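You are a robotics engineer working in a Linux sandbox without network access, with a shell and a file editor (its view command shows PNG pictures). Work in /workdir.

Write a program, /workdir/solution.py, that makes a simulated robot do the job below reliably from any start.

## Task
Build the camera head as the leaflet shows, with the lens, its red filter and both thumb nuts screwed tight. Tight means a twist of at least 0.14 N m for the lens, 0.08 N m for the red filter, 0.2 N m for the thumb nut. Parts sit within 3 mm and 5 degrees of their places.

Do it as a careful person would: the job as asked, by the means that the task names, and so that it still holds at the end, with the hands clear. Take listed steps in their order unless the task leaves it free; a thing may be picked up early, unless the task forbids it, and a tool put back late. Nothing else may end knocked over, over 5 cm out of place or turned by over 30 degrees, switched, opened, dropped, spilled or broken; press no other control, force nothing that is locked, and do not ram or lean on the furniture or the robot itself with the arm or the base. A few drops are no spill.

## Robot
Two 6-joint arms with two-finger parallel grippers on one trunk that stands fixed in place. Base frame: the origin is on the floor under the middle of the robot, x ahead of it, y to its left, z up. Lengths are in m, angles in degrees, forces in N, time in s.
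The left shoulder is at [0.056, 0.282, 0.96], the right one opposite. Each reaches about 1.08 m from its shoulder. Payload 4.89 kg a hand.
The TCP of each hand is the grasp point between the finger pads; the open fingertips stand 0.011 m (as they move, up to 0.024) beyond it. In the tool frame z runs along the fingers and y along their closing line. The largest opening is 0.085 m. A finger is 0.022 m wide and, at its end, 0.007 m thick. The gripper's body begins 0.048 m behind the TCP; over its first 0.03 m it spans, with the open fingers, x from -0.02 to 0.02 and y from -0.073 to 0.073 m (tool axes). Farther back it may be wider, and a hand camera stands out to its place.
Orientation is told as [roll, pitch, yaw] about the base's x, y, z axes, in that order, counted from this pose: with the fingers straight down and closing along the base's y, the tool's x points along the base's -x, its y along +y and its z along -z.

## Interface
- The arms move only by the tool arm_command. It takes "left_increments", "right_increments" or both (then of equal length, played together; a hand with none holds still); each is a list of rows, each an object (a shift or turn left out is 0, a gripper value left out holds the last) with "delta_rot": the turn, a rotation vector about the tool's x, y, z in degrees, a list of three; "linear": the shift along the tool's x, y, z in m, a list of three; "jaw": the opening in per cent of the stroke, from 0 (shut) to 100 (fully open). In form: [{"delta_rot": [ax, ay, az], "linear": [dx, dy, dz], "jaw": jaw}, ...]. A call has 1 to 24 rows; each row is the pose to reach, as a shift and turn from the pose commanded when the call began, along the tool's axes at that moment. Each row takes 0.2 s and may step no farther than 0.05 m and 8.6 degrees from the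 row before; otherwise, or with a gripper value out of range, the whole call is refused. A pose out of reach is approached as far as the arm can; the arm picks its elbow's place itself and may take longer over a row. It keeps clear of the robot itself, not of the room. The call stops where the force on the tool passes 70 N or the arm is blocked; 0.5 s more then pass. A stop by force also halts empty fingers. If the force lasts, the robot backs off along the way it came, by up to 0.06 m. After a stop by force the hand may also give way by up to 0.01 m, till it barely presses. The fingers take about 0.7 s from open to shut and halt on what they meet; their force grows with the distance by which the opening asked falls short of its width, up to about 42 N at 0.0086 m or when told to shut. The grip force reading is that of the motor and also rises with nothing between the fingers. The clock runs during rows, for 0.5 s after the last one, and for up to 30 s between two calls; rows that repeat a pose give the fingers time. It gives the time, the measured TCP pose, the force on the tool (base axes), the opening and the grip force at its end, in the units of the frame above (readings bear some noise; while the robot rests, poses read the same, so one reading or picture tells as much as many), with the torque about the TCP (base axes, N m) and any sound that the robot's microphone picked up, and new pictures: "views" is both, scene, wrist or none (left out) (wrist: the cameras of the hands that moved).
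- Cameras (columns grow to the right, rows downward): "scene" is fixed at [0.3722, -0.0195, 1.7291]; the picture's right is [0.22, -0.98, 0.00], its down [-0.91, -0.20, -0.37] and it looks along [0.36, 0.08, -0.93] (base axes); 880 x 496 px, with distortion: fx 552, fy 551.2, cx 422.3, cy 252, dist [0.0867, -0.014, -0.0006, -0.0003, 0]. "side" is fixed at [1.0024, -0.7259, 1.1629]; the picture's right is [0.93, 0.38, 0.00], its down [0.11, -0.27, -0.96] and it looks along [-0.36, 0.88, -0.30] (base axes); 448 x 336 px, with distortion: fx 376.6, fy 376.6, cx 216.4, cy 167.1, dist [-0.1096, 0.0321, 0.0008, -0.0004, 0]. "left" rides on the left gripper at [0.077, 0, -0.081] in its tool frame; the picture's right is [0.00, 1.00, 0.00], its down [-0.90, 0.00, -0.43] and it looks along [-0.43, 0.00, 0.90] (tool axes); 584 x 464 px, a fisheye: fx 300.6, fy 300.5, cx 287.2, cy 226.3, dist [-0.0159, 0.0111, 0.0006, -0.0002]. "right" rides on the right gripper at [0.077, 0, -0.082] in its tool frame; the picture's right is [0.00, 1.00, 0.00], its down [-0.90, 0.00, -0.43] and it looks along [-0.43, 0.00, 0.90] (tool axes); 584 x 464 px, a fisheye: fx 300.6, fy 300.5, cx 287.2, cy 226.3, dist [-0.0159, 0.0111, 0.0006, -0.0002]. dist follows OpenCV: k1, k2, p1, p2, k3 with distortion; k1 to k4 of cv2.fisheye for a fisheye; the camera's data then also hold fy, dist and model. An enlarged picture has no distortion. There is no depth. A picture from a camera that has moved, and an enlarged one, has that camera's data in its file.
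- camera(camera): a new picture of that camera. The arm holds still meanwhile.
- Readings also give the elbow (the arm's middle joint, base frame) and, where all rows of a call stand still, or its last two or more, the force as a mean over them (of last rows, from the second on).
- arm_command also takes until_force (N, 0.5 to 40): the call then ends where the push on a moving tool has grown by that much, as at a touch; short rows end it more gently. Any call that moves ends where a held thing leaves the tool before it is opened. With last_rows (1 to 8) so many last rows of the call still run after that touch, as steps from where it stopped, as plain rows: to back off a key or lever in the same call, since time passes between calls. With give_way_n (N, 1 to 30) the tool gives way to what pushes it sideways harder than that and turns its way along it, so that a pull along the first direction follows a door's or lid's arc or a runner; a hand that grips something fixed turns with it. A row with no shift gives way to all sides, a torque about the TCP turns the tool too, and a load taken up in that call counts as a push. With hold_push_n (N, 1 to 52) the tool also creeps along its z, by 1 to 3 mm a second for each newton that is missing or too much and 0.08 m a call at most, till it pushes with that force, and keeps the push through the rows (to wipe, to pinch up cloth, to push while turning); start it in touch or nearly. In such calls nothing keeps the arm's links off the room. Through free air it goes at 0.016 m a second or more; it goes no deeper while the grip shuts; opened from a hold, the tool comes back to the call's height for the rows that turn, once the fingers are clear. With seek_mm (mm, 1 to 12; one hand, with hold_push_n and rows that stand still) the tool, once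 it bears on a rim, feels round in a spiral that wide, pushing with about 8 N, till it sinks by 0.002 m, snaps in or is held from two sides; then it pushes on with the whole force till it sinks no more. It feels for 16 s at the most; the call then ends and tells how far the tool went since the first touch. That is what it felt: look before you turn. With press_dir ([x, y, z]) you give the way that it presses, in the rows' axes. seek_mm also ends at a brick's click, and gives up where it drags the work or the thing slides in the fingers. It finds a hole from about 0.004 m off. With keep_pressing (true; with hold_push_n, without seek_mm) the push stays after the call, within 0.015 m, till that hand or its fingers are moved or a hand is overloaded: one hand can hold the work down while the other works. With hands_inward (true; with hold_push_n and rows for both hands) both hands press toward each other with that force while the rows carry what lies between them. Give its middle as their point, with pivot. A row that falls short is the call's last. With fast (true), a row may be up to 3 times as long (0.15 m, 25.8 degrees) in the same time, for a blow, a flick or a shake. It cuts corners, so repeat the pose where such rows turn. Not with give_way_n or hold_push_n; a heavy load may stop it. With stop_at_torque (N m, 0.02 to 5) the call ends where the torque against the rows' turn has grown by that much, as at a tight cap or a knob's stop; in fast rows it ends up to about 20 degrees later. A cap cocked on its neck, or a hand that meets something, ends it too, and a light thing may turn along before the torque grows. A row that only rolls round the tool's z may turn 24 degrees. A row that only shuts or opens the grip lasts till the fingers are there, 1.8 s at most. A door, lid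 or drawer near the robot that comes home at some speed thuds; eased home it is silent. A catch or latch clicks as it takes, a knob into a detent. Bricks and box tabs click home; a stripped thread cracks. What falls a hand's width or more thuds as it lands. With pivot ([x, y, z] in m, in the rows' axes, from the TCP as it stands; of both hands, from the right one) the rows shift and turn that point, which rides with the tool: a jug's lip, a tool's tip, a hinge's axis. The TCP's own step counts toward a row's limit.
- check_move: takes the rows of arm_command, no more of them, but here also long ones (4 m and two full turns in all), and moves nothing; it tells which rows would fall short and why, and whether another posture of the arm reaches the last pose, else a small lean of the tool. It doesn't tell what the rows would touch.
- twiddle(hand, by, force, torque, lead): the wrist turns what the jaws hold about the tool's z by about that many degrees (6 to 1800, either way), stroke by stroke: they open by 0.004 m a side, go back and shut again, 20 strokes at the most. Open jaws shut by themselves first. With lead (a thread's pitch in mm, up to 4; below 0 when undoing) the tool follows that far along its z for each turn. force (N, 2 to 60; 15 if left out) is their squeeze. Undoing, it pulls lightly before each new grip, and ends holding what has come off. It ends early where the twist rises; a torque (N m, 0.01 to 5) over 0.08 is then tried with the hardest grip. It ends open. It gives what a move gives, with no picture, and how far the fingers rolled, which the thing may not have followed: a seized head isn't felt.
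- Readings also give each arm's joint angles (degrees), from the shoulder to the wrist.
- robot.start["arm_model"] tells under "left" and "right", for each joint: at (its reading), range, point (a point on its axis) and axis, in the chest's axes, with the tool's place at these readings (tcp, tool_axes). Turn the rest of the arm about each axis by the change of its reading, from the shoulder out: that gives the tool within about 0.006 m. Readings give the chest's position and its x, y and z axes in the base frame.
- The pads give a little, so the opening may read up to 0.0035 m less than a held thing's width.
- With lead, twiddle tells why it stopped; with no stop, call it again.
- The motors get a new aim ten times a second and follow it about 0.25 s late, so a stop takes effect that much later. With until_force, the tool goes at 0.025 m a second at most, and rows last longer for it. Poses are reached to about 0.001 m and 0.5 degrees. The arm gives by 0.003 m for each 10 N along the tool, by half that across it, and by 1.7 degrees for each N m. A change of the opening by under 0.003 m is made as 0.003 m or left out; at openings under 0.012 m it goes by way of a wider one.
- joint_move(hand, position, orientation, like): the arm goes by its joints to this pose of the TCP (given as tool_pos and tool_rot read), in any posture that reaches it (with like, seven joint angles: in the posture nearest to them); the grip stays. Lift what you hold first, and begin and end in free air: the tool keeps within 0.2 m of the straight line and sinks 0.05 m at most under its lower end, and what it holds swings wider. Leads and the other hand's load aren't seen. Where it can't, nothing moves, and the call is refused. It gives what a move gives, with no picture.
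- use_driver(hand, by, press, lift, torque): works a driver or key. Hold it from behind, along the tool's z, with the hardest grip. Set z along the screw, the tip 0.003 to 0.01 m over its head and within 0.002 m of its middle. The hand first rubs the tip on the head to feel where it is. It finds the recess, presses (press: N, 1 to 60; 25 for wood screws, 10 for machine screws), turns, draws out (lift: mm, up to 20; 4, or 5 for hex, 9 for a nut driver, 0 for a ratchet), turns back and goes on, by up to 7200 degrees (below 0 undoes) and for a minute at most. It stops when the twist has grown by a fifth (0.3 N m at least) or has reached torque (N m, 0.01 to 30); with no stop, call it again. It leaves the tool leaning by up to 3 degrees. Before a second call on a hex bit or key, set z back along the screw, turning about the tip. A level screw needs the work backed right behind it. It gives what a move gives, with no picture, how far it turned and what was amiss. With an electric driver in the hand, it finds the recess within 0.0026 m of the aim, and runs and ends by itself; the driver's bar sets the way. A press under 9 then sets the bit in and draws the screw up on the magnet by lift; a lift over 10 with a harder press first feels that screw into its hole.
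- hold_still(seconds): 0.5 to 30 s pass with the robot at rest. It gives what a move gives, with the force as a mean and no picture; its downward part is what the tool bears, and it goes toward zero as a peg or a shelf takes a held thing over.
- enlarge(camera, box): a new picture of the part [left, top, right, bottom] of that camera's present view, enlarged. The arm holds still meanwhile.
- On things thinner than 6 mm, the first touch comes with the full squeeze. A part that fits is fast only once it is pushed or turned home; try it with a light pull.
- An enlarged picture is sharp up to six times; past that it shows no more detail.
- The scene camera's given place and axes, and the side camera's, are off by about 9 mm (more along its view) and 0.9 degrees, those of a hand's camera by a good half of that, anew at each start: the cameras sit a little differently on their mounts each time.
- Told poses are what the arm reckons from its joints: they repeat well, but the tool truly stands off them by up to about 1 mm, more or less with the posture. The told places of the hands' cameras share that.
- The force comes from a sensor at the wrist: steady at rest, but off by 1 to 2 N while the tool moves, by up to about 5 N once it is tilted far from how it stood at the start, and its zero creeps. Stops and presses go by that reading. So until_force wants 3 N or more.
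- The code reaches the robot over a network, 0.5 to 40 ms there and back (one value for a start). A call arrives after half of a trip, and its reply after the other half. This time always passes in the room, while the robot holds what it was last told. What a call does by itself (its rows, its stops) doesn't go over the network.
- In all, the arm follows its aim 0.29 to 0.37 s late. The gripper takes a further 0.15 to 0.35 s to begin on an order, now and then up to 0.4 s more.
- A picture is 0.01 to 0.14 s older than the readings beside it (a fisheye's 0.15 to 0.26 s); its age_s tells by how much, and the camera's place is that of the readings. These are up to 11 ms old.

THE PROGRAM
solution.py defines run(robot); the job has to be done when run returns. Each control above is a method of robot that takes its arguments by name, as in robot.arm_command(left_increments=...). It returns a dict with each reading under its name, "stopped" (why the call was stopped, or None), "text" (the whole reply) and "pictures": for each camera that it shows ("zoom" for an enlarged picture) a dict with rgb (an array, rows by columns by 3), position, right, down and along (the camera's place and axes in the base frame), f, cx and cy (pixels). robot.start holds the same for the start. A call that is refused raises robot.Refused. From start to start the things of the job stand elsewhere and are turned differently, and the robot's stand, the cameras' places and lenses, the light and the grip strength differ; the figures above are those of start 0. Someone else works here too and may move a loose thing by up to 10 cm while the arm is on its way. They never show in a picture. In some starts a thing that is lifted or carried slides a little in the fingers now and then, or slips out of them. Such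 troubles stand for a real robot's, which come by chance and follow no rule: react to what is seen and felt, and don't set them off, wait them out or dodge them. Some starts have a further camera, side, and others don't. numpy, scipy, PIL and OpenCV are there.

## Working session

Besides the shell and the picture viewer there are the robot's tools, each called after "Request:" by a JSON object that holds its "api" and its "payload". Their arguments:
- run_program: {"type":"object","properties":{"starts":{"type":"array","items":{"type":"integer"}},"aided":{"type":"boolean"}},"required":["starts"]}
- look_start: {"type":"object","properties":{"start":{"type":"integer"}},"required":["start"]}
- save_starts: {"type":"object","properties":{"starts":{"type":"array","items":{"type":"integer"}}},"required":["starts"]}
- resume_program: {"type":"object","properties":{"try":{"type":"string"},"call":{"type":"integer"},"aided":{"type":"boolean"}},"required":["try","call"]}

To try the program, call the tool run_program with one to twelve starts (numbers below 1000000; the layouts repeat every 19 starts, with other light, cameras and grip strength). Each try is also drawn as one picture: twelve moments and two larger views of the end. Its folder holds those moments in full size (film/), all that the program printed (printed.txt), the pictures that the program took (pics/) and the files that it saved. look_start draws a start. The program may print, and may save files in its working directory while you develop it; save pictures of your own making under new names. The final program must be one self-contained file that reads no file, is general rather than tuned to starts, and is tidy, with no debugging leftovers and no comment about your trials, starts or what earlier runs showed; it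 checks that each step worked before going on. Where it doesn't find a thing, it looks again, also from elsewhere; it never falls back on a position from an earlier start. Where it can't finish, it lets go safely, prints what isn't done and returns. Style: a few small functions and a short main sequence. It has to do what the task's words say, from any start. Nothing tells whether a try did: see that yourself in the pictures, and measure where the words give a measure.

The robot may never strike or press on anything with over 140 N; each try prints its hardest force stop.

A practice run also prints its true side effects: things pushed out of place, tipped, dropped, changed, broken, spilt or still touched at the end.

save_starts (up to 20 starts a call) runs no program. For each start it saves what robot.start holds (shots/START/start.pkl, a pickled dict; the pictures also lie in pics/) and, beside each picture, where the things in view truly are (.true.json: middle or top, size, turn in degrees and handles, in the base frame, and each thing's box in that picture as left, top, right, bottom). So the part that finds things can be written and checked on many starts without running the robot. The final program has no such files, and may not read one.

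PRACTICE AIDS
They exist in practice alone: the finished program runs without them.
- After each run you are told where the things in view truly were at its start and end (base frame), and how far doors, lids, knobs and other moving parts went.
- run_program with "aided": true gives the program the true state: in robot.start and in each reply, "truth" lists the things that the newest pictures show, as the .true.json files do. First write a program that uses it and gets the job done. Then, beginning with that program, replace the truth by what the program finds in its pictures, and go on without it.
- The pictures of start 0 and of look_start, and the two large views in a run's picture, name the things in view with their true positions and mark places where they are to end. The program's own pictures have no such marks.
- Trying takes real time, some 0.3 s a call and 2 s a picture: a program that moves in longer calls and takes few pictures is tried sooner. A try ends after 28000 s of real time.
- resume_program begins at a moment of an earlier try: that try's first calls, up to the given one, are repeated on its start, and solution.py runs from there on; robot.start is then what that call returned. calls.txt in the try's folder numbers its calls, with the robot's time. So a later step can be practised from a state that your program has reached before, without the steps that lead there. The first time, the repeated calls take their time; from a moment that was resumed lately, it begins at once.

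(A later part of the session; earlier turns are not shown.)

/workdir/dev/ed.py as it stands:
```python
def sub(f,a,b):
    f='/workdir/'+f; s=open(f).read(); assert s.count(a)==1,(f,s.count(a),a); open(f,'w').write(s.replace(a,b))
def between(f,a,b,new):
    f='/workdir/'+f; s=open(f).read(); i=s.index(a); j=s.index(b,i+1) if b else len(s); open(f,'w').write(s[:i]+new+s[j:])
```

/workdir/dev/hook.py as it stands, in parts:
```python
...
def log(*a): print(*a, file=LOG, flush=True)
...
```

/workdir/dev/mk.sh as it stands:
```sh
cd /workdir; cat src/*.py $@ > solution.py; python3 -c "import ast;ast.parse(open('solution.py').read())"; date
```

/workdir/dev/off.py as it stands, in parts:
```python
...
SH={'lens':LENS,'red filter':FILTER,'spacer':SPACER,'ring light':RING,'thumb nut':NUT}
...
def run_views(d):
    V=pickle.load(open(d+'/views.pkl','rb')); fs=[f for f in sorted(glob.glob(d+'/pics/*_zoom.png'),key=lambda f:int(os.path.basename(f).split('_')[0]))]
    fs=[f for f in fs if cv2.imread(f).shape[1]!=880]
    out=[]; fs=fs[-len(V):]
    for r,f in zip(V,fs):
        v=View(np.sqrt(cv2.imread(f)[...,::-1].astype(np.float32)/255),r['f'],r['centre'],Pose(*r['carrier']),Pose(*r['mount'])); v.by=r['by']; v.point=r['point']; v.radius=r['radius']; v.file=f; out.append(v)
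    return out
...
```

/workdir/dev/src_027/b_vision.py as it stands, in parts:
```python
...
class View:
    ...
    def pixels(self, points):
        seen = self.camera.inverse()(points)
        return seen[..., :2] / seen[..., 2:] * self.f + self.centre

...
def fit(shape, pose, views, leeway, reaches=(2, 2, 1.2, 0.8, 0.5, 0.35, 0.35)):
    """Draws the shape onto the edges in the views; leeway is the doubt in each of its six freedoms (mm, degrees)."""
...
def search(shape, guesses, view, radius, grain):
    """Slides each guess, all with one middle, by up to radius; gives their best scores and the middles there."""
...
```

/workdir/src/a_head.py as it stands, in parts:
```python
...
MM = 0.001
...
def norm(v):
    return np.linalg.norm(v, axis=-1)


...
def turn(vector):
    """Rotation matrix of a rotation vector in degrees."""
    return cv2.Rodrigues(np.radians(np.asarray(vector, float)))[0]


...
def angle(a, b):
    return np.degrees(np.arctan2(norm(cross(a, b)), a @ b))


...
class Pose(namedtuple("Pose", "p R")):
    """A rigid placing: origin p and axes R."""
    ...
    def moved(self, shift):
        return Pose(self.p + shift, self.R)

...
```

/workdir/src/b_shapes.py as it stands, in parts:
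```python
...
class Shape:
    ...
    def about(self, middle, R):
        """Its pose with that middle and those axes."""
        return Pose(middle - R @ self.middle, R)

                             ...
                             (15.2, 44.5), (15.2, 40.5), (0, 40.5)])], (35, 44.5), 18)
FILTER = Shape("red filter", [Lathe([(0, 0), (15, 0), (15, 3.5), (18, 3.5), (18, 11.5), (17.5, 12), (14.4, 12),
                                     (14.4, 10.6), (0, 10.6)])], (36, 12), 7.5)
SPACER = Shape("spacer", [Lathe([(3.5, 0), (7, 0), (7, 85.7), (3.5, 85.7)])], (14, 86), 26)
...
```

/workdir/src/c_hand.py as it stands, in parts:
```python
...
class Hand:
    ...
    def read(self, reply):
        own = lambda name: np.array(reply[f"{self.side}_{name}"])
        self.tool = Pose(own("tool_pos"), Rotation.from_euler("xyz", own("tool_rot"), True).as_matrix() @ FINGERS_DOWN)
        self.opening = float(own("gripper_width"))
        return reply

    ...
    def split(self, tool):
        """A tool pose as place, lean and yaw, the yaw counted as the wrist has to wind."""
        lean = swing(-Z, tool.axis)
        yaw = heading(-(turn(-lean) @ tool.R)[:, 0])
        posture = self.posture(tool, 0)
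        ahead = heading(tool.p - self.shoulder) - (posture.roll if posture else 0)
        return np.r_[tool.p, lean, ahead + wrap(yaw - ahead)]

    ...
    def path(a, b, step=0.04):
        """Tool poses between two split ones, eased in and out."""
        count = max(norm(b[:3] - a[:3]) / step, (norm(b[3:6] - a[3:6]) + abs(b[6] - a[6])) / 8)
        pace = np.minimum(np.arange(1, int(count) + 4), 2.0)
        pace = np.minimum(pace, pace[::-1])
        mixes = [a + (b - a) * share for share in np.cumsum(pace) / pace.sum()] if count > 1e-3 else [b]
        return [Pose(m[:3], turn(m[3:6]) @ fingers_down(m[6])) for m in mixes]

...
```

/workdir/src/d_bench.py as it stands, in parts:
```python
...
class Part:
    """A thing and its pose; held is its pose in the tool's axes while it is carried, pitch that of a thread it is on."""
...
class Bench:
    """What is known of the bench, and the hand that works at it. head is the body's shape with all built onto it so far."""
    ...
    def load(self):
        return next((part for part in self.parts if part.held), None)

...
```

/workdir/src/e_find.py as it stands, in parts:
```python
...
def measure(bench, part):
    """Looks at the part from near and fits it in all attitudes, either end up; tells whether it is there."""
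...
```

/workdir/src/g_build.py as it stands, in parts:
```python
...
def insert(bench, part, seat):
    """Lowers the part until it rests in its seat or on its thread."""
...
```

View /workdir/dev/v.png

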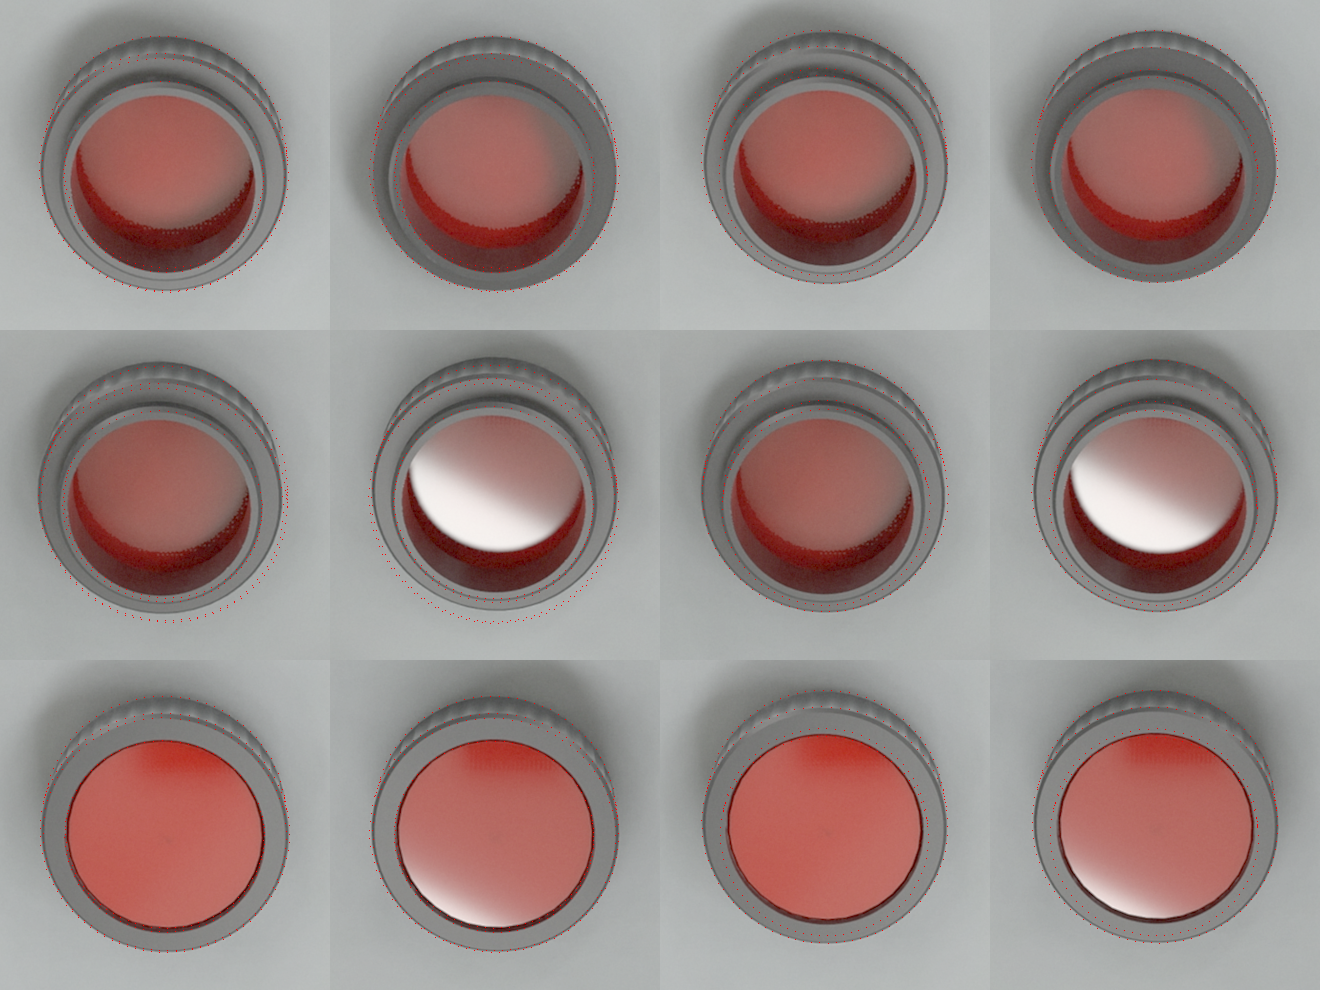

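```bash
cd /workdir && cat > dev/t25.py <<'E'
exec(open('/workdir/dev/off.py').read())
V=run_views('/workdir/runs/034_start12')
# radial edge strength at given heights, for upside-down filter
res={}
for idx,c in (((79,80),[0.62991,-0.16052,0.7555]),((87,88),[0.88467,-0.18648,0.7555])):
    views=[V[i] for i in idx]
    pose=fit(FILTER,FILTER.about(np.array(c),turn(X*180)),views,(3,3,0.3,0,0,0),(1,.7,.5,.35,.35))
    S=np.zeros((26,70))
    a=np.linspace(0,2*np.pi,120,endpoint=False)
    for v in views:
        g=cv2.GaussianBlur(v.image,(0,0),.8)
        for i,z in enumerate(np.arange(-1,12,.5)):
            for j,r in enumerate(np.arange(11.5,18.5,.1)):
                P=lambda r:v.pixels(pose(np.c_[r*np.cos(a),r*np.sin(a),z+0*a]*MM)).astype(np.float32)[None]
                d=cv2.remap(g,P(r+.12),None,cv2.INTER_LINEAR)-cv2.remap(g,P(r-.12),None,cv2.INTER_LINEAR)
                d=norm(d[0]); S[i,j]+=np.mean(d/(d+.02))
    m=(S==cv2.dilate(S,np.ones((5,5))))&(S>.6)
    print(sorted([(round(11.5+j*.1,1),-1+i*.5,round(S[i,j],2)) for i,j in np.argwhere(m)],key=lambda t:-t[2]))
E
python3 dev/t25.py
```

```text
[(np.float64(13.2), np.float64(0.0), np.float64(1.64)), (np.float64(17.9), np.float64(3.5), np.float64(1.63)), (np.float64(12.9), np.float64(7.5), np.float64(1.34)), (np.float64(13.3), np.float64(9.0), np.float64(1.34)), (np.float64(18.1), np.float64(10.5), np.float64(1.32)), (np.float64(14.8), np.float64(1.0), np.float64(1.31)), (np.float64(14.8), np.float64(4.0), np.float64(1.31)), (np.float64(14.3), np.float64(2.5), np.float64(1.3)), (np.float64(13.8), np.float64(1.5), np.float64(1.23)), (np.float64(15.2), np.float64(2.0), np.float64(1.22)), (np.float64(17.5), np.float64(9.5), np.float64(1.18)), (np.float64(14.2), np.float64(0.0), np.float64(1.17)), (np.float64(16.1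), np.float64(-0.5), np.float64(1.14)), (np.float64(11.9), np.float64(5.0), np.float64(1.14)), (np.float64(11.6), np.float64(11.5), np.float64(1.14)), (np.float64(12.5), np.float64(11.5), np.float64(1.14)), (np.float64(17.9), np.float64(7.5), np.float64(1.13)), (np.float64(16.4), np.float64(0.0), np.float64(1.11)), (np.float64(15.4), np.float64(-1.0), np.float64(1.03)), (np.float64(15.3), np.float64(10.0), np.float64(0.82))]
[(np.float64(13.2), np.float64(0.0), np.float64(1.74)), (np.float64(17.9), np.float64(3.0), np.float64(1.68)), (np.float64(17.5), np.float64(2.0), np.float64(1.61)), (np.float64(14.2), np.float64(-0.5), np.float64(1.59)), (np.float64(14.9), np.float64(0.5), np.float64(1.56)), (np.float64(14.3), np.float64(2.5), np.float64(1.45)), (np.float64(14.8), np.float64(3.5), np.float64(1.41)), (np.float64(13.3), np.float64(8.5), np.float64(1.4)), (np.float64(13.8), np.float64(1.5), np.float64(1.39)), (np.float64(18.0), np.float64(10.5), np.float64(1.38)), (np.float64(15.4), np.float64(2.5), np.float64(1.34)), (np.float64(11.9), np.float64(11.0), np.float64(1.29)), (np.float64(12.4), np.float64(6.0), np.float64(1.26)), (np.float64(17.3), np.float64(9.0), np.float64(1.23)), (np.float64(11.8), np.float64(4.5), np.float64(1.21)), (np.float64(17.8), np.float64(7.5), np.float64(1.21)), (np.float64(12.4), np.float64(9.0), np.float64(1.21)), (np.float64(16.3), np.float64(-0.5), np.float64(1.2)), (np.float64(16.3), np.float64(7.0), np.float64(1.08)), (np.float64(16.7), np.float64(5.5), np.float64(0.99)), (np.float64(15.4), np.float64(-1.0), np.float64(0.98)), (np.float64(15.5), np.float64(11.5), np.float64(0.94)), (np.float64(12.0), np.float64(-0.5), np.float64(0.78))]
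```

```bash
cd /workdir && nproc && cat dev/ed.py && ls runs/*/views.pkl | wc -l && cat > dev/t26.py <<'E'
# re-run measure offline on saved views:  t26.py name-prefix run-glob
exec(open('/workdir/dev/off.py').read())
import re
from multiprocessing import Pool
cv2.setNumThreads(1)
NAME=sys.argv[1]
def job(d):
    out=[]
    try:
        V=run_views(d); ST=pickle.load(open(d+'/states.pkl','rb')); start=pickle.load(open(d+'/start.pkl','rb'))
    except Exception as e: return out
    class R: pass
    R.start=start
    recent=[]; call=0
    for l in open(d+'/log.txt'):
        m=re.match(r'#(\d+) view (\d+) (\S+)',l)
        if m:
            call=int(m.group(1))
            recent=recent+[int(m.group(2))] if 'measure' in m.group(3) else []
        if l.strip().startswith('measure'):
            if l.strip().startswith('measure '+NAME) and len(recent)==2 and max(recent)<len(V):
                st=ST[min(ST,key=lambda c:abs(c-call))]
                b=Bench(R); b.board,b.body,b.leaflet=(Pose(*st[k]) for k in ('board','body','leaflet'))
                views=[V[i] for i in recent]; shape=[s for n,s in SH.items() if n.startswith(NAME)][0]
                part=Part(shape,shape.about(views[0].point,np.eye(3))); b.parts=[part]; b.views=lambda *a:views
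                sc=[]; cf=close_fit
                def spy(*a):
                    r=cf(*a); sc.append((round(r[0],2),round(angle(r[1].axis,Z)))); return r
                globals()['close_fit']=spy
                try: ok=measure(b,part)
                finally: globals()['close_fit']=cf
                best=max(sc); other=max([s for s in sc if abs(s[1]-best[1])>30] or [(0,0)])
                was=re.search(r'(True|False) (\[.*?\]) tilt ([\d.]+)(.*)',l)
                dp=norm(part.middle*1000-np.array(was.group(2)[1:-1].split(),float))
                out.append(f"{os.path.basename(d)} {recent} {ok} {best[0]:.2f}@{best[1]} vs {other[0]:.2f}@{other[1]} | was {was.group(1)} {was.group(3)} dp {dp:.1f} {was.group(4)[:60]}")
            recent=[]
    return out
with Pool(os.cpu_count()) as p:
    for o in p.imap(job,sorted(d for g in sys.argv[2:] for d in glob.glob('/workdir/runs/'+g))):
        for l in o: print(l,flush=True)
E
time python3 dev/t26.py red '034*' > /tmp/old.txt; cat /tmp/old.txt
```

```text
2
def sub(f,a,b):
    f='/workdir/'+f; s=open(f).read(); assert s.count(a)==1,(f,s.count(a),a); open(f,'w').write(s.replace(a,b))
def between(f,a,b,new):
    f='/workdir/'+f; s=open(f).read(); i=s.index(a); j=s.index(b,i+1) if b else len(s); open(f,'w').write(s[:i]+new+s[j:])
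39
034_start12 [32, 33] True 0.75@2 vs 0.41@154 | was True 0.0 dp 0.0  [([0.596, -0.154, 0.756], 0, -38.0)]
034_start12 [71, 72] True 0.75@2 vs 0.50@176 | was True 0.0 dp 0.0  [([0.596, -0.154, 0.756], 0, -38.0)]
034_start12 [75, 76] True 0.70@90 vs 0.17@123 | was True 90.1 dp 0.0  [([0.6, -0.104, 0.768], 90, 165.0)]
034_start12 [79, 80] True 0.59@1 vs 0.46@160 | was True 0.0 dp 0.0  [([0.63, -0.16, 0.756], 180, 145.0)]
034_start12 [83, 84] True 0.67@90 vs 0.08@56 | was True 90.1 dp 0.0  [([0.568, 0.07, 0.768], 90, -120.0)]
034_start12 [87, 88] True 0.70@178 vs 0.56@8 | was True 177.5 dp 0.0  [([0.885, -0.186, 0.756], 180, -120.0)]
034_start12 [89, 90] True 0.65@175 vs 0.53@8 | was True 175.4 dp 0.0  [([0.885, -0.186, 0.756], 180, -120.0)]
034_start12 [91, 92] True 0.68@177 vs 0.55@7 | was True 176.5 dp 0.0  [([0.885, -0.186, 0.756], 180, -120.0)]
034_start12 [93, 94] True 0.68@177 vs 0.54@10 | was True 176.6 dp 0.0  [([0.885, -0.186, 0.756], 180, -120.0)]
034_start12 [95, 96] True 0.69@177 vs 0.54@7 | was True 176.6 dp 0.0  [([0.885, -0.186, 0.756], 180, -120.0)]
034_start12 [99, 100] True 0.65@90 vs 0.00@0 | was True 90.1 dp 0.0  [([0.416, 0.052, 0.768], 90, -15.0)]
034_start12 [103, 104] True 0.80@1 vs 0.54@176 | was True 0.0 dp 0.0  [([0.499, 0.109, 0.756], 0, 153.0)]
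034_start12 [108, 109] True 0.80@1 vs 0.50@179 | was True 0.0 dp 0.0  [([0.8, -0.215, 0.756], 0, 113.0)]
034_start2 [32, 33] True 0.81@1 vs 0.55@179 | was True 0.0 dp 0.0  [([0.583, -0.06, 0.756], 0, 149.0)]
034_start2 [61, 62] True 0.81@1 vs 0.53@176 | was True 0.0 dp 0.0  [([0.583, -0.06, 0.756], 0, 149.0)]
034_start2 [64, 65] False -0.11@135 vs -0.11@90 | was False 0.0 dp 0.0  [([0.638, -0.128, 0.756], 0, 151.0)]
034_start2 [67, 68] True 0.80@1 vs 0.44@158 | was True 0.0 dp 0.0  [([0.638, -0.128, 0.756], 0, 151.0)]
034_start2 [71, 72] True 0.71@90 vs 0.21@52 | was True 90.3 dp 0.0  [([0.592, -0.068, 0.768], 90, 0.0)]
034_start2 [76, 77] True 0.60@4 vs 0.49@158 | was True 0.0 dp 0.0  [([0.735, -0.12, 0.756], 180, -90.0)]
034_start2 [80, 81] True 0.71@90 vs 0.04@38 | was True 90.1 dp 0.0  [([0.593, -0.07, 0.768], 90, -90.0)]
034_start2 [85, 86] True 0.61@1 vs 0.59@175 | was True 0.0 dp 0.0  [([0.883, -0.342, 0.756], 180, -99.0)]
034_start2 [90, 91] True 0.64@90 vs 0.00@0 | was True 89.5 dp 0.0  [([0.719, 0.033, 0.768], 90, 135.0)]
034_start2 [94, 95] True 0.63@90 vs 0.15@121 | was True 90.1 dp 0.0  [([0.822, -0.173, 0.768], 90, 0.0)]
034_start2 [98, 99] True 0.83@1 vs 0.38@161 | was True 0.0 dp 0.0  [([0.663, -0.108, 0.756], 0, 133.0)]
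034_start2 [103, 104] True 0.83@1 vs 0.40@157 | was True 0.0 dp 0.0  [([0.586, 0.101, 0.756], 0, 143.0)]
034_start7 [32, 33] True 0.81@1 vs 0.35@165 | was True 0.0 dp 0.0  [([0.76, 0.087, 0.756], 0, 8.0)]
034_start7 [67, 68] True 0.82@1 vs 0.45@155 | was True 0.0 dp 0.0  [([0.76, 0.087, 0.756], 0, 8.0)]
034_start7 [71, 72] True 0.73@90 vs 0.24@48 | was True 90.3 dp 0.0  [([0.591, -0.082, 0.768], 90, 165.0)]
034_start7 [75, 76] True 0.68@179 vs 0.62@1 | was True 178.8 dp 0.0  [([0.776, -0.319, 0.756], 180, 9.0)]
034_start7 [77, 78] True 0.70@179 vs 0.58@2 | was True 179.0 dp 0.0  [([0.776, -0.319, 0.756], 180, 9.0)]
034_start7 [79, 80] True 0.71@179 vs 0.59@3 | was True 179.1 dp 0.0  [([0.776, -0.319, 0.756], 180, 9.0)]
034_start7 [81, 82] True 0.66@178 vs 0.59@2 | was True 178.5 dp 0.0  [([0.776, -0.319, 0.756], 180, 9.0)]
034_start7 [85, 86] True 0.65@90 vs 0.19@146 | was True 90.5 dp 0.0  [([0.712, -0.188, 0.768], 90, 135.0)]
034_start7 [89, 90] True 0.84@1 vs 0.56@175 | was True 0.0 dp 0.0  [([0.723, -0.26, 0.756], 0, 45.0)]
034_start7 [94, 95] True 0.81@1 vs 0.54@176 | was True 0.0 dp 0.0  [([0.785, -0.15, 0.756], 0, 60.0)]
real	0m40.373s
user	1m10.149s
sys	0m0.894s
```

```bash
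cd /workdir && (time python3 dev/t26.py red '02*' '03[0-2]*' > /tmp/old_all.txt) 2>&1 | grep real; python3 - <<'E'
import sys; sys.path.insert(0,'dev')
from ed import *
sub('src/b_shapes.py','''[(0, 0), (15, 0), (15, 3.5), (18, 3.5), (18, 11.5), (17.5, 12), (14.4, 12),
                                     (14.4, 10.6), (0, 10.6)]''','''[(0, 9), (13.2, 9), (13.2, 0), (14.2, 0), (15, 0.8), (15, 3.5), (18, 3.5), (18, 11.5),
                                     (17.5, 12), (14.4, 12), (14.4, 10.6), (0, 10.6)]''')
E
python3 dev/t26.py red '034*' > /tmp/new.txt; cut -c1-150 /tmp/new.txt
```

```text
real	1m0.518s
034_start12 [32, 33] True 0.75@2 vs 0.40@174 | was True 0.0 dp 0.0  [([0.596, -0.154, 0.756], 0, -38.0)]
034_start12 [71, 72] True 0.75@2 vs 0.40@174 | was True 0.0 dp 0.0  [([0.596, -0.154, 0.756], 0, -38.0)]
034_start12 [75, 76] True 0.74@90 vs 0.18@50 | was True 90.1 dp 0.1  [([0.6, -0.104, 0.768], 90, 165.0)]
034_start12 [79, 80] True 0.67@178 vs 0.58@1 | was True 0.0 dp 2.8  [([0.63, -0.16, 0.756], 180, 145.0)]
034_start12 [83, 84] True 0.73@90 vs 0.09@125 | was True 90.1 dp 0.1  [([0.568, 0.07, 0.768], 90, -120.0)]
034_start12 [87, 88] True 0.76@179 vs 0.56@8 | was True 177.5 dp 0.6  [([0.885, -0.186, 0.756], 180, -120.0)]
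034_start12 [89, 90] True 0.71@178 vs 0.52@5 | was True 175.4 dp 0.4  [([0.885, -0.186, 0.756], 180, -120.0)]
034_start12 [91, 92] True 0.74@179 vs 0.55@7 | was True 176.5 dp 0.6  [([0.885, -0.186, 0.756], 180, -120.0)]
034_start12 [93, 94] True 0.73@179 vs 0.55@9 | was True 176.6 dp 0.8  [([0.885, -0.186, 0.756], 180, -120.0)]
034_start12 [95, 96] True 0.75@180 vs 0.53@10 | was True 176.6 dp 0.6  [([0.885, -0.186, 0.756], 180, -120.0)]
034_start12 [99, 100] True 0.70@90 vs 0.00@0 | was True 90.1 dp 0.1  [([0.416, 0.052, 0.768], 90, -15.0)]
034_start12 [103, 104] True 0.80@1 vs 0.40@171 | was True 0.0 dp 0.0  [([0.499, 0.109, 0.756], 0, 153.0)]
034_start12 [108, 109] True 0.80@1 vs 0.42@176 | was True 0.0 dp 0.0  [([0.8, -0.215, 0.756], 0, 113.0)]
034_start2 [32, 33] True 0.81@1 vs 0.40@170 | was True 0.0 dp 0.0  [([0.583, -0.06, 0.756], 0, 149.0)]
034_start2 [61, 62] True 0.81@1 vs 0.44@169 | was True 0.0 dp 0.0  [([0.583, -0.06, 0.756], 0, 149.0)]
034_start2 [64, 65] False -0.11@165 vs -0.11@113 | was False 0.0 dp 0.0  [([0.638, -0.128, 0.756], 0, 151.0)]
034_start2 [67, 68] True 0.79@1 vs 0.43@175 | was True 0.0 dp 0.0  [([0.638, -0.128, 0.756], 0, 151.0)]
034_start2 [71, 72] True 0.73@90 vs 0.00@0 | was True 90.3 dp 0.1  [([0.592, -0.068, 0.768], 90, 0.0)]
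034_start2 [76, 77] True 0.63@177 vs 0.59@4 | was True 0.0 dp 2.8  [([0.735, -0.12, 0.756], 180, -90.0)]
034_start2 [80, 81] True 0.73@90 vs 0.04@150 | was True 90.1 dp 0.2  [([0.593, -0.07, 0.768], 90, -90.0)]
034_start2 [85, 86] True 0.73@180 vs 0.61@1 | was True 0.0 dp 3.0  [([0.883, -0.342, 0.756], 180, -99.0)]
034_start2 [90, 91] True 0.67@89 vs 0.00@0 | was True 89.5 dp 0.1  [([0.719, 0.033, 0.768], 90, 135.0)]
034_start2 [94, 95] True 0.67@90 vs 0.11@55 | was True 90.1 dp 0.1  [([0.822, -0.173, 0.768], 90, 0.0)]
034_start2 [98, 99] True 0.83@1 vs 0.42@172 | was True 0.0 dp 0.0  [([0.663, -0.108, 0.756], 0, 133.0)]
034_start2 [103, 104] True 0.83@1 vs 0.43@170 | was True 0.0 dp 0.0  [([0.586, 0.101, 0.756], 0, 143.0)]
034_start7 [32, 33] True 0.81@1 vs 0.41@173 | was True 0.0 dp 0.0  [([0.76, 0.087, 0.756], 0, 8.0)]
034_start7 [67, 68] True 0.82@1 vs 0.44@174 | was True 0.0 dp 0.0  [([0.76, 0.087, 0.756], 0, 8.0)]
034_start7 [71, 72] True 0.77@90 vs 0.14@128 | was True 90.3 dp 0.2  [([0.591, -0.082, 0.768], 90, 165.0)]
034_start7 [75, 76] True 0.71@179 vs 0.59@2 | was True 178.8 dp 0.4  [([0.776, -0.319, 0.756], 180, 9.0)]
034_start7 [77, 78] True 0.73@180 vs 0.54@4 | was True 179.0 dp 0.5  [([0.776, -0.319, 0.756], 180, 9.0)]
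034_start7 [79, 80] True 0.74@180 vs 0.63@1 | was True 179.1 dp 0.4  [([0.776, -0.319, 0.756], 180, 9.0)]
034_start7 [81, 82] True 0.72@179 vs 0.60@3 | was True 178.5 dp 0.5  [([0.776, -0.319, 0.756], 180, 9.0)]
034_start7 [85, 86] True 0.68@90 vs 0.18@123 | was True 90.5 dp 0.3  [([0.712, -0.188, 0.768], 90, 135.0)]
034_start7 [89, 90] True 0.84@1 vs 0.42@175 | was True 0.0 dp 0.0  [([0.723, -0.26, 0.756], 0, 45.0)]
034_start7 [94, 95] True 0.81@1 vs 0.41@176 | was True 0.0 dp 0.0  [([0.785, -0.15, 0.756], 0, 60.0)]
```

```bash
cd /workdir && python3 dev/t26.py red '02*' '03[0-2]*' > /tmp/new_all.txt; paste <(cut -d'|' -f1 /tmp/old_all.txt) <(cut -d' ' -f4-12 /tmp/new_all.txt) | cut -c1-170; cat dev/t20.py
```

```text
020_start0 [49, 50] True 0.75@2 vs 0.50@175 	True 0.75@2 vs 0.41@175 | was True 0.0 dp
020_start12 [41, 42] True 0.80@1 vs 0.53@179 	True 0.80@1 vs 0.41@174 | was True 0.0 dp
021_start58 [41, 42] True 0.78@1 vs 0.58@179 	True 0.78@1 vs 0.43@174 | was True 0.0 dp
022_start61 [32, 33] True 0.81@2 vs 0.46@158 	True 0.79@2 vs 0.47@174 | was True 0.0 dp
022_start61 [51, 52] True 0.78@2 vs 0.46@159 	True 0.77@1 vs 0.46@171 | was True 0.0 dp
022_start79 [32, 33] True 0.69@34 vs 0.46@146 	True 0.69@34 vs 0.36@150 | was True 33.6 dp
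022_start79 [51, 52] True 0.71@33 vs 0.48@146 	True 0.72@33 vs 0.34@155 | was True 33.5 dp
022_start79 [55, 56] True 0.78@1 vs 0.42@159 	True 0.78@1 vs 0.43@175 | was True 0.0 dp
023_start63 [32, 33] True 0.69@26 vs 0.49@154 	True 0.69@26 vs 0.39@158 | was True 26.0 dp
023_start63 [51, 52] True 0.73@26 vs 0.52@151 	True 0.74@26 vs 0.39@158 | was True 25.8 dp
023_start65 [32, 33] True 0.83@1 vs 0.60@176 	True 0.83@1 vs 0.42@171 | was True 0.0 dp
023_start65 [55, 56] True 0.82@1 vs 0.58@176 	True 0.82@1 vs 0.42@171 | was True 0.0 dp
023_start66 [32, 33] True 0.79@2 vs 0.50@179 	True 0.79@2 vs 0.43@174 | was True 0.0 dp
023_start66 [57, 58] True 0.76@2 vs 0.48@178 	True 0.76@2 vs 0.42@169 | was True 0.0 dp
023_start71 [32, 33] True 0.79@1 vs 0.43@159 	True 0.79@1 vs 0.44@169 | was True 0.0 dp
023_start71 [51, 52] True 0.84@1 vs 0.58@179 	True 0.84@1 vs 0.44@173 | was True 0.0 dp
027_start59 [32, 33] True 0.75@1 vs 0.50@176 	True 0.75@1 vs 0.41@175 | was True 0.0 dp
027_start59 [54, 55] True 0.74@2 vs 0.52@175 	True 0.74@2 vs 0.39@169 | was True 0.0 dp
027_start62 [32, 33] True 0.84@1 vs 0.48@159 	True 0.84@1 vs 0.39@168 | was True 0.0 dp
027_start62 [55, 56] True 0.79@2 vs 0.57@177 	True 0.80@1 vs 0.42@176 | was True 0.0 dp
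027_start67 [32, 33] True 0.85@1 vs 0.60@176 	True 0.85@1 vs 0.46@171 | was True 0.0 dp
027_start67 [51, 52] True 0.84@1 vs 0.60@176 	True 0.84@1 vs 0.43@170 | was True 0.0 dp
027_start68 [32, 33] True 0.80@1 vs 0.57@175 	True 0.80@1 vs 0.43@176 | was True 0.0 dp
027_start68 [51, 52] True 0.83@1 vs 0.56@176 	True 0.83@1 vs 0.42@175 | was True 0.0 dp
027_start70 [32, 33] True 0.77@1 vs 0.49@176 	True 0.77@1 vs 0.41@166 | was True 0.0 dp
027_start70 [51, 52] True 0.84@1 vs 0.55@176 	True 0.84@1 vs 0.43@174 | was True 0.0 dp
027_start72 [32, 33] True 0.82@1 vs 0.45@156 	True 0.82@1 vs 0.44@169 | was True 0.0 dp
027_start72 [57, 58] True 0.83@1 vs 0.50@173 	True 0.83@1 vs 0.45@171 | was True 0.0 dp
027_start73 [32, 33] True 0.79@1 vs 0.50@179 	True 0.79@1 vs 0.40@175 | was True 0.0 dp
027_start73 [51, 52] True 0.76@2 vs 0.48@179 	True 0.76@2 vs 0.42@173 | was True 0.0 dp
027_start74 [32, 33] True 0.80@2 vs 0.54@176 	True 0.80@2 vs 0.44@174 | was True 0.0 dp
027_start74 [51, 52] True 0.78@2 vs 0.54@176 	True 0.78@2 vs 0.44@173 | was True 0.0 dp
027_start75 [32, 33] True 0.82@1 vs 0.44@157 	True 0.82@1 vs 0.43@171 | was True 0.0 dp
027_start75 [51, 52] True 0.70@2 vs 0.50@178 	True 0.70@2 vs 0.45@176 | was True 0.0 dp
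027_start85 [32, 33] True 0.83@1 vs 0.44@155 	True 0.84@1 vs 0.40@173 | was True 0.0 dp
031_start90 [32, 33] True 0.79@0 vs 0.55@176 	True 0.79@0 vs 0.37@167 | was True 0.0 dp
031_start90 [54, 55] True 0.77@0 vs 0.55@176 	True 0.77@0 vs 0.40@173 | was True 0.0 dp
031_start94 [32, 33] True 0.77@1 vs 0.42@157 	True 0.77@1 vs 0.44@170 | was True 0.0 dp
031_start94 [62, 63] True 0.80@1 vs 0.52@179 	True 0.80@1 vs 0.44@170 | was True 0.0 dp
exec(open('/workdir/dev/off.py').read())
rng=np.random.default_rng(int(sys.argv[1])); u=rng.uniform
def at_set_down(b,part):
    return set_down_pose(b,part,part.held,free_spots(b,part),(0,90,-90),*([2.5*MM] if set_down_pose.__code__.co_argcount>5 else []))
for shape in [SH[n] for n in sys.argv[3].split(',')]:
  for att in (90,180,0):
    if shape is SPACER and att==180: continue
    res=[]; t0=time.time()
    for k in range(int(sys.argv[2])):
        b=true_bench(int(rng.integers(19))); h=b.hand
        part=[p for p in b.parts if p.shape is shape][0]
        while att:
            R=turn(Z*u(0,360))@turn(X*att); c=b.board([u(-.28,.28),u(-.14,.14),0])
            pose=shape.about(c,R); pose=pose.moved(Z*(.75-pose(shape.hull)[:,2].min()))
            if distance_to(b.things(part),pose(shape.hull)).min()>.02: part.pose=pose; break
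        o=''
        try:
            for n in range(6):
                g=choose_grip(b,part); held=g.tool.inverse()@g.pose
                if g.straight: break
                o+='%d,'%round(np.degrees(np.arctan2(held.axis[0],-held.axis[2])))
                part.held=Pose(held.p+[u(-1,1)*MM,0,u(-1,1)*MM],held.R); h.opening=shape.width
                t=sdp(b,part,part.held); part.pose=(t@part.held).moved(-Z*b.drop); o+='d%d '%(b.drop*1000) if b.drop else ''; b.used_spots.append(part.pose.p); part.held=None
            else: o+='LOOP'
        except (Failed,TypeError) as e: o+='FAIL '+str(e)[:14]
        res.append(o)
    print(shape.name,att,'%.0fs'%(time.time()-t0),' | '.join(res),flush=True)
```

```bash
cd /workdir && python3 - <<'E'
import sys; sys.path.insert(0,'dev')
from ed import *
between('src/f_handle.py','BITES = ','RESTS = ','''BITES = [(0, 1), (0, 0.6)] + [(side * aside * MM, depth) for aside, depth in ((6, 1), (6, 0.5), (9, 0.3), (9, 0)) for side in (1, -1)]
''')
sub('dev/t20.py',"pose.moved(Z*(.75-pose","pose.moved(Z*(.75-u(0,.0008)-pose")
E
(python3 dev/t20.py 1 10 "red filter" > /tmp/a.txt &  python3 dev/t20.py 2 10 "thumb nut" > /tmp/b.txt; wait); cat /tmp/a.txt /tmp/b.txt
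```

```text
red filter 90 70s 110,40, | -40, | -40, | 60,d6  | -40, | -90,-40, | -90,-50, | -50, | 60, | -40,
red filter 180 239s 140,-50, | 140,-50, | 140,-50, | 140,d3 -50, | 140,-50, | 140,-50, | 140,-40, | 140,-50, | 140,-50, | 140,40,
red filter 0 2s  | -20, |  |  |  |  |  |  |  | 
thumb nut 90 148s -40,d3  | 90,60, | 60, | 60,d3  | 60, | -70,60, | 90,-30, | -60,60, | -50,d3  | 60,
thumb nut 180 299s 140,d6 60, | 140,d6 60, | -120,d3 60, | 140,d6 60, | 140,d6 60, | 140,d3 60, | -120,60, | 140,d6 60, | -120,60, | -120,d3 60,
thumb nut 0 1s  |  |  |  |  |  |  |  |  | 
```

```bash
cd /workdir && bash dev/mk.sh dev/hook.py
```

```text
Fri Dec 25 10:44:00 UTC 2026
```

Request:
{"api": "run_program", "payload": {"starts": [100,97,101]}}

```text
start 100: the program ran to its end; ended at 1365 s after 459 calls; force stops 0; side effects: none; picture: runs/035_start100/film.png
truly, at the start (base frame, m): camera body middle [0.751, -0.032, 0.806], turned -53.0 degrees; ring light middle [0.915, -0.143, 0.759], turned -127.0 degrees; spacer middle [0.684, 0.131, 0.793], turned -53.0 degrees; spacer middle [0.642, 0.187, 0.793], turned -53.0 degrees; lens middle [0.73, 0.093, 0.768], turned -138.0 degrees; red filter middle [0.647, 0.11, 0.756], turned -133.0 degrees; thumb nut middle [0.651, 0.047, 0.757], turned 129.0 degrees; thumb nut middle [0.753, -0.174, 0.757], turned 18.0 degrees; camera kit board middle [0.715, -0.059, 0.754], turned -53.0 degrees
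truly, at the end (base frame, m): camera body middle [0.75, -0.032, 0.806], turned -57.0 degrees; ring light middle [0.751, -0.032, 0.845], turned 123.0 degrees; spacer middle [0.783, -0.082, 0.805], turned -50.0 degrees; spacer middle [0.718, 0.019, 0.805], turned -67.0 degrees; lens middle [0.75, -0.032, 0.826], turned -149.0 degrees; red filter middle [0.75, -0.032, 0.851], turned -159.0 degrees; thumb nut middle [0.783, -0.082, 0.861], turned 112.0 degrees; thumb nut middle [0.717, 0.019, 0.861], turned 20.0 degrees
done lens 422.5
done red filter 596.1
done spacer 650.0
done spacer 697.2
done ring light 762.1
done thumb nut 1051.3
done thumb nut 1351.5
The camera head is built.

start 97: the program ran to its end; ended at 1520 s after 550 calls; force stops 0; side effects: none; picture: runs/035_start97/film.png
truly, at the start (base frame, m): camera body middle [0.801, -0.051, 0.806], turned -43.0 degrees; ring light middle [0.775, -0.235, 0.759], turned 139.0 degrees; spacer middle [0.708, 0.098, 0.793], turned -43.0 degrees; spacer middle [0.657, 0.146, 0.793], turned -43.0 degrees; lens middle [0.655, 0.073, 0.768], turned 157.0 degrees; red filter middle [0.583, -0.06, 0.756], turned 149.0 degrees; thumb nut middle [0.883, 0.0, 0.757], turned -168.0 degrees; thumb nut middle [1.043, -0.186, 0.757], turned 94.0 degrees; camera kit board middle [0.77, -0.084, 0.754], turned -43.0 degrees; leaflet middle [0.987, 0.183, 0.873], turned -58.0 degrees
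truly, at the end (base frame, m): camera body middle [0.799, -0.05, 0.806], turned -43.0 degrees; ring light middle [0.8, -0.05, 0.845], turned 137.0 degrees; spacer middle [0.843, -0.092, 0.805], turned -27.0 degrees; spacer middle [0.755, -0.01, 0.805], turned -27.0 degrees; lens middle [0.799, -0.05, 0.826], turned -134.0 degrees; red filter middle [0.799, -0.05, 0.851], turned 175.0 degrees; thumb nut middle [0.756, -0.009, 0.861], turned -129.0 degrees; thumb nut middle [0.843, -0.092, 0.861], turned 116.0 degrees
done lens 421.1
done red filter 592.5
done spacer 657.4
done spacer 723.9
install: the ring light has been moved
done ring light 834.3
done thumb nut 1178.6
done thumb nut 1505.8
The camera head is built.

start 101: the program ran to its end; ended at 1281 s after 578 calls; force stops 0; side effects: none; picture: runs/035_start101/film.png
truly, at the start (base frame, m): camera body middle [0.494, -0.381, 0.806], turned -89.0 degrees; ring light middle [0.55, -0.615, 0.759], turned 69.0 degrees; spacer middle [0.537, -0.21, 0.793], turned -89.0 degrees; spacer middle [0.536, -0.14, 0.793], turned -89.0 degrees; lens middle [0.336, -0.483, 0.768], turned -109.0 degrees; red filter middle [0.504, -0.06, 0.751], turned -39.0 degrees; thumb nut middle [0.333, -0.298, 0.757], turned 74.0 degrees; thumb nut middle [0.323, -0.683, 0.757], turned 126.0 degrees; camera kit board middle [0.449, -0.382, 0.754], turned -89.0 degrees
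truly, at the end (base frame, m): camera body middle [0.496, -0.38, 0.806], turned -94.0 degrees; ring light middle [0.495, -0.378, 0.809], turned 109.0 degrees; spacer middle [0.491, -0.44, 0.805], turned -102.0 degrees; spacer middle [0.499, -0.321, 0.805], turned -112.0 degrees; lens middle [0.496, -0.38, 0.826], turned 111.0 degrees; red filter middle [0.496, -0.38, 0.851], turned -131.0 degrees; thumb nut middle [0.333, -0.298, 0.757], turned 74.0 degrees; thumb nut middle [0.323, -0.683, 0.757], turned 126.0 degrees; camera kit board middle [0.449, -0.382, 0.754], turned -89.0 degrees
done lens 394.3
done red filter 570.7
done spacer 622.8
done spacer 682.4
install: the ring light doesn't sit right
install: the ring light is nowhere to be seen
install: the ring light is nowhere to be seen
install: the ring light is nowhere to be seen
install: the ring light is nowhere to be seen
install: the ring light is nowhere to be seen
install: the ring light is nowhere to be seen
install: the ring light is nowhere to be seen
Not fitted: ring light, thumb nut, thumb nut
```

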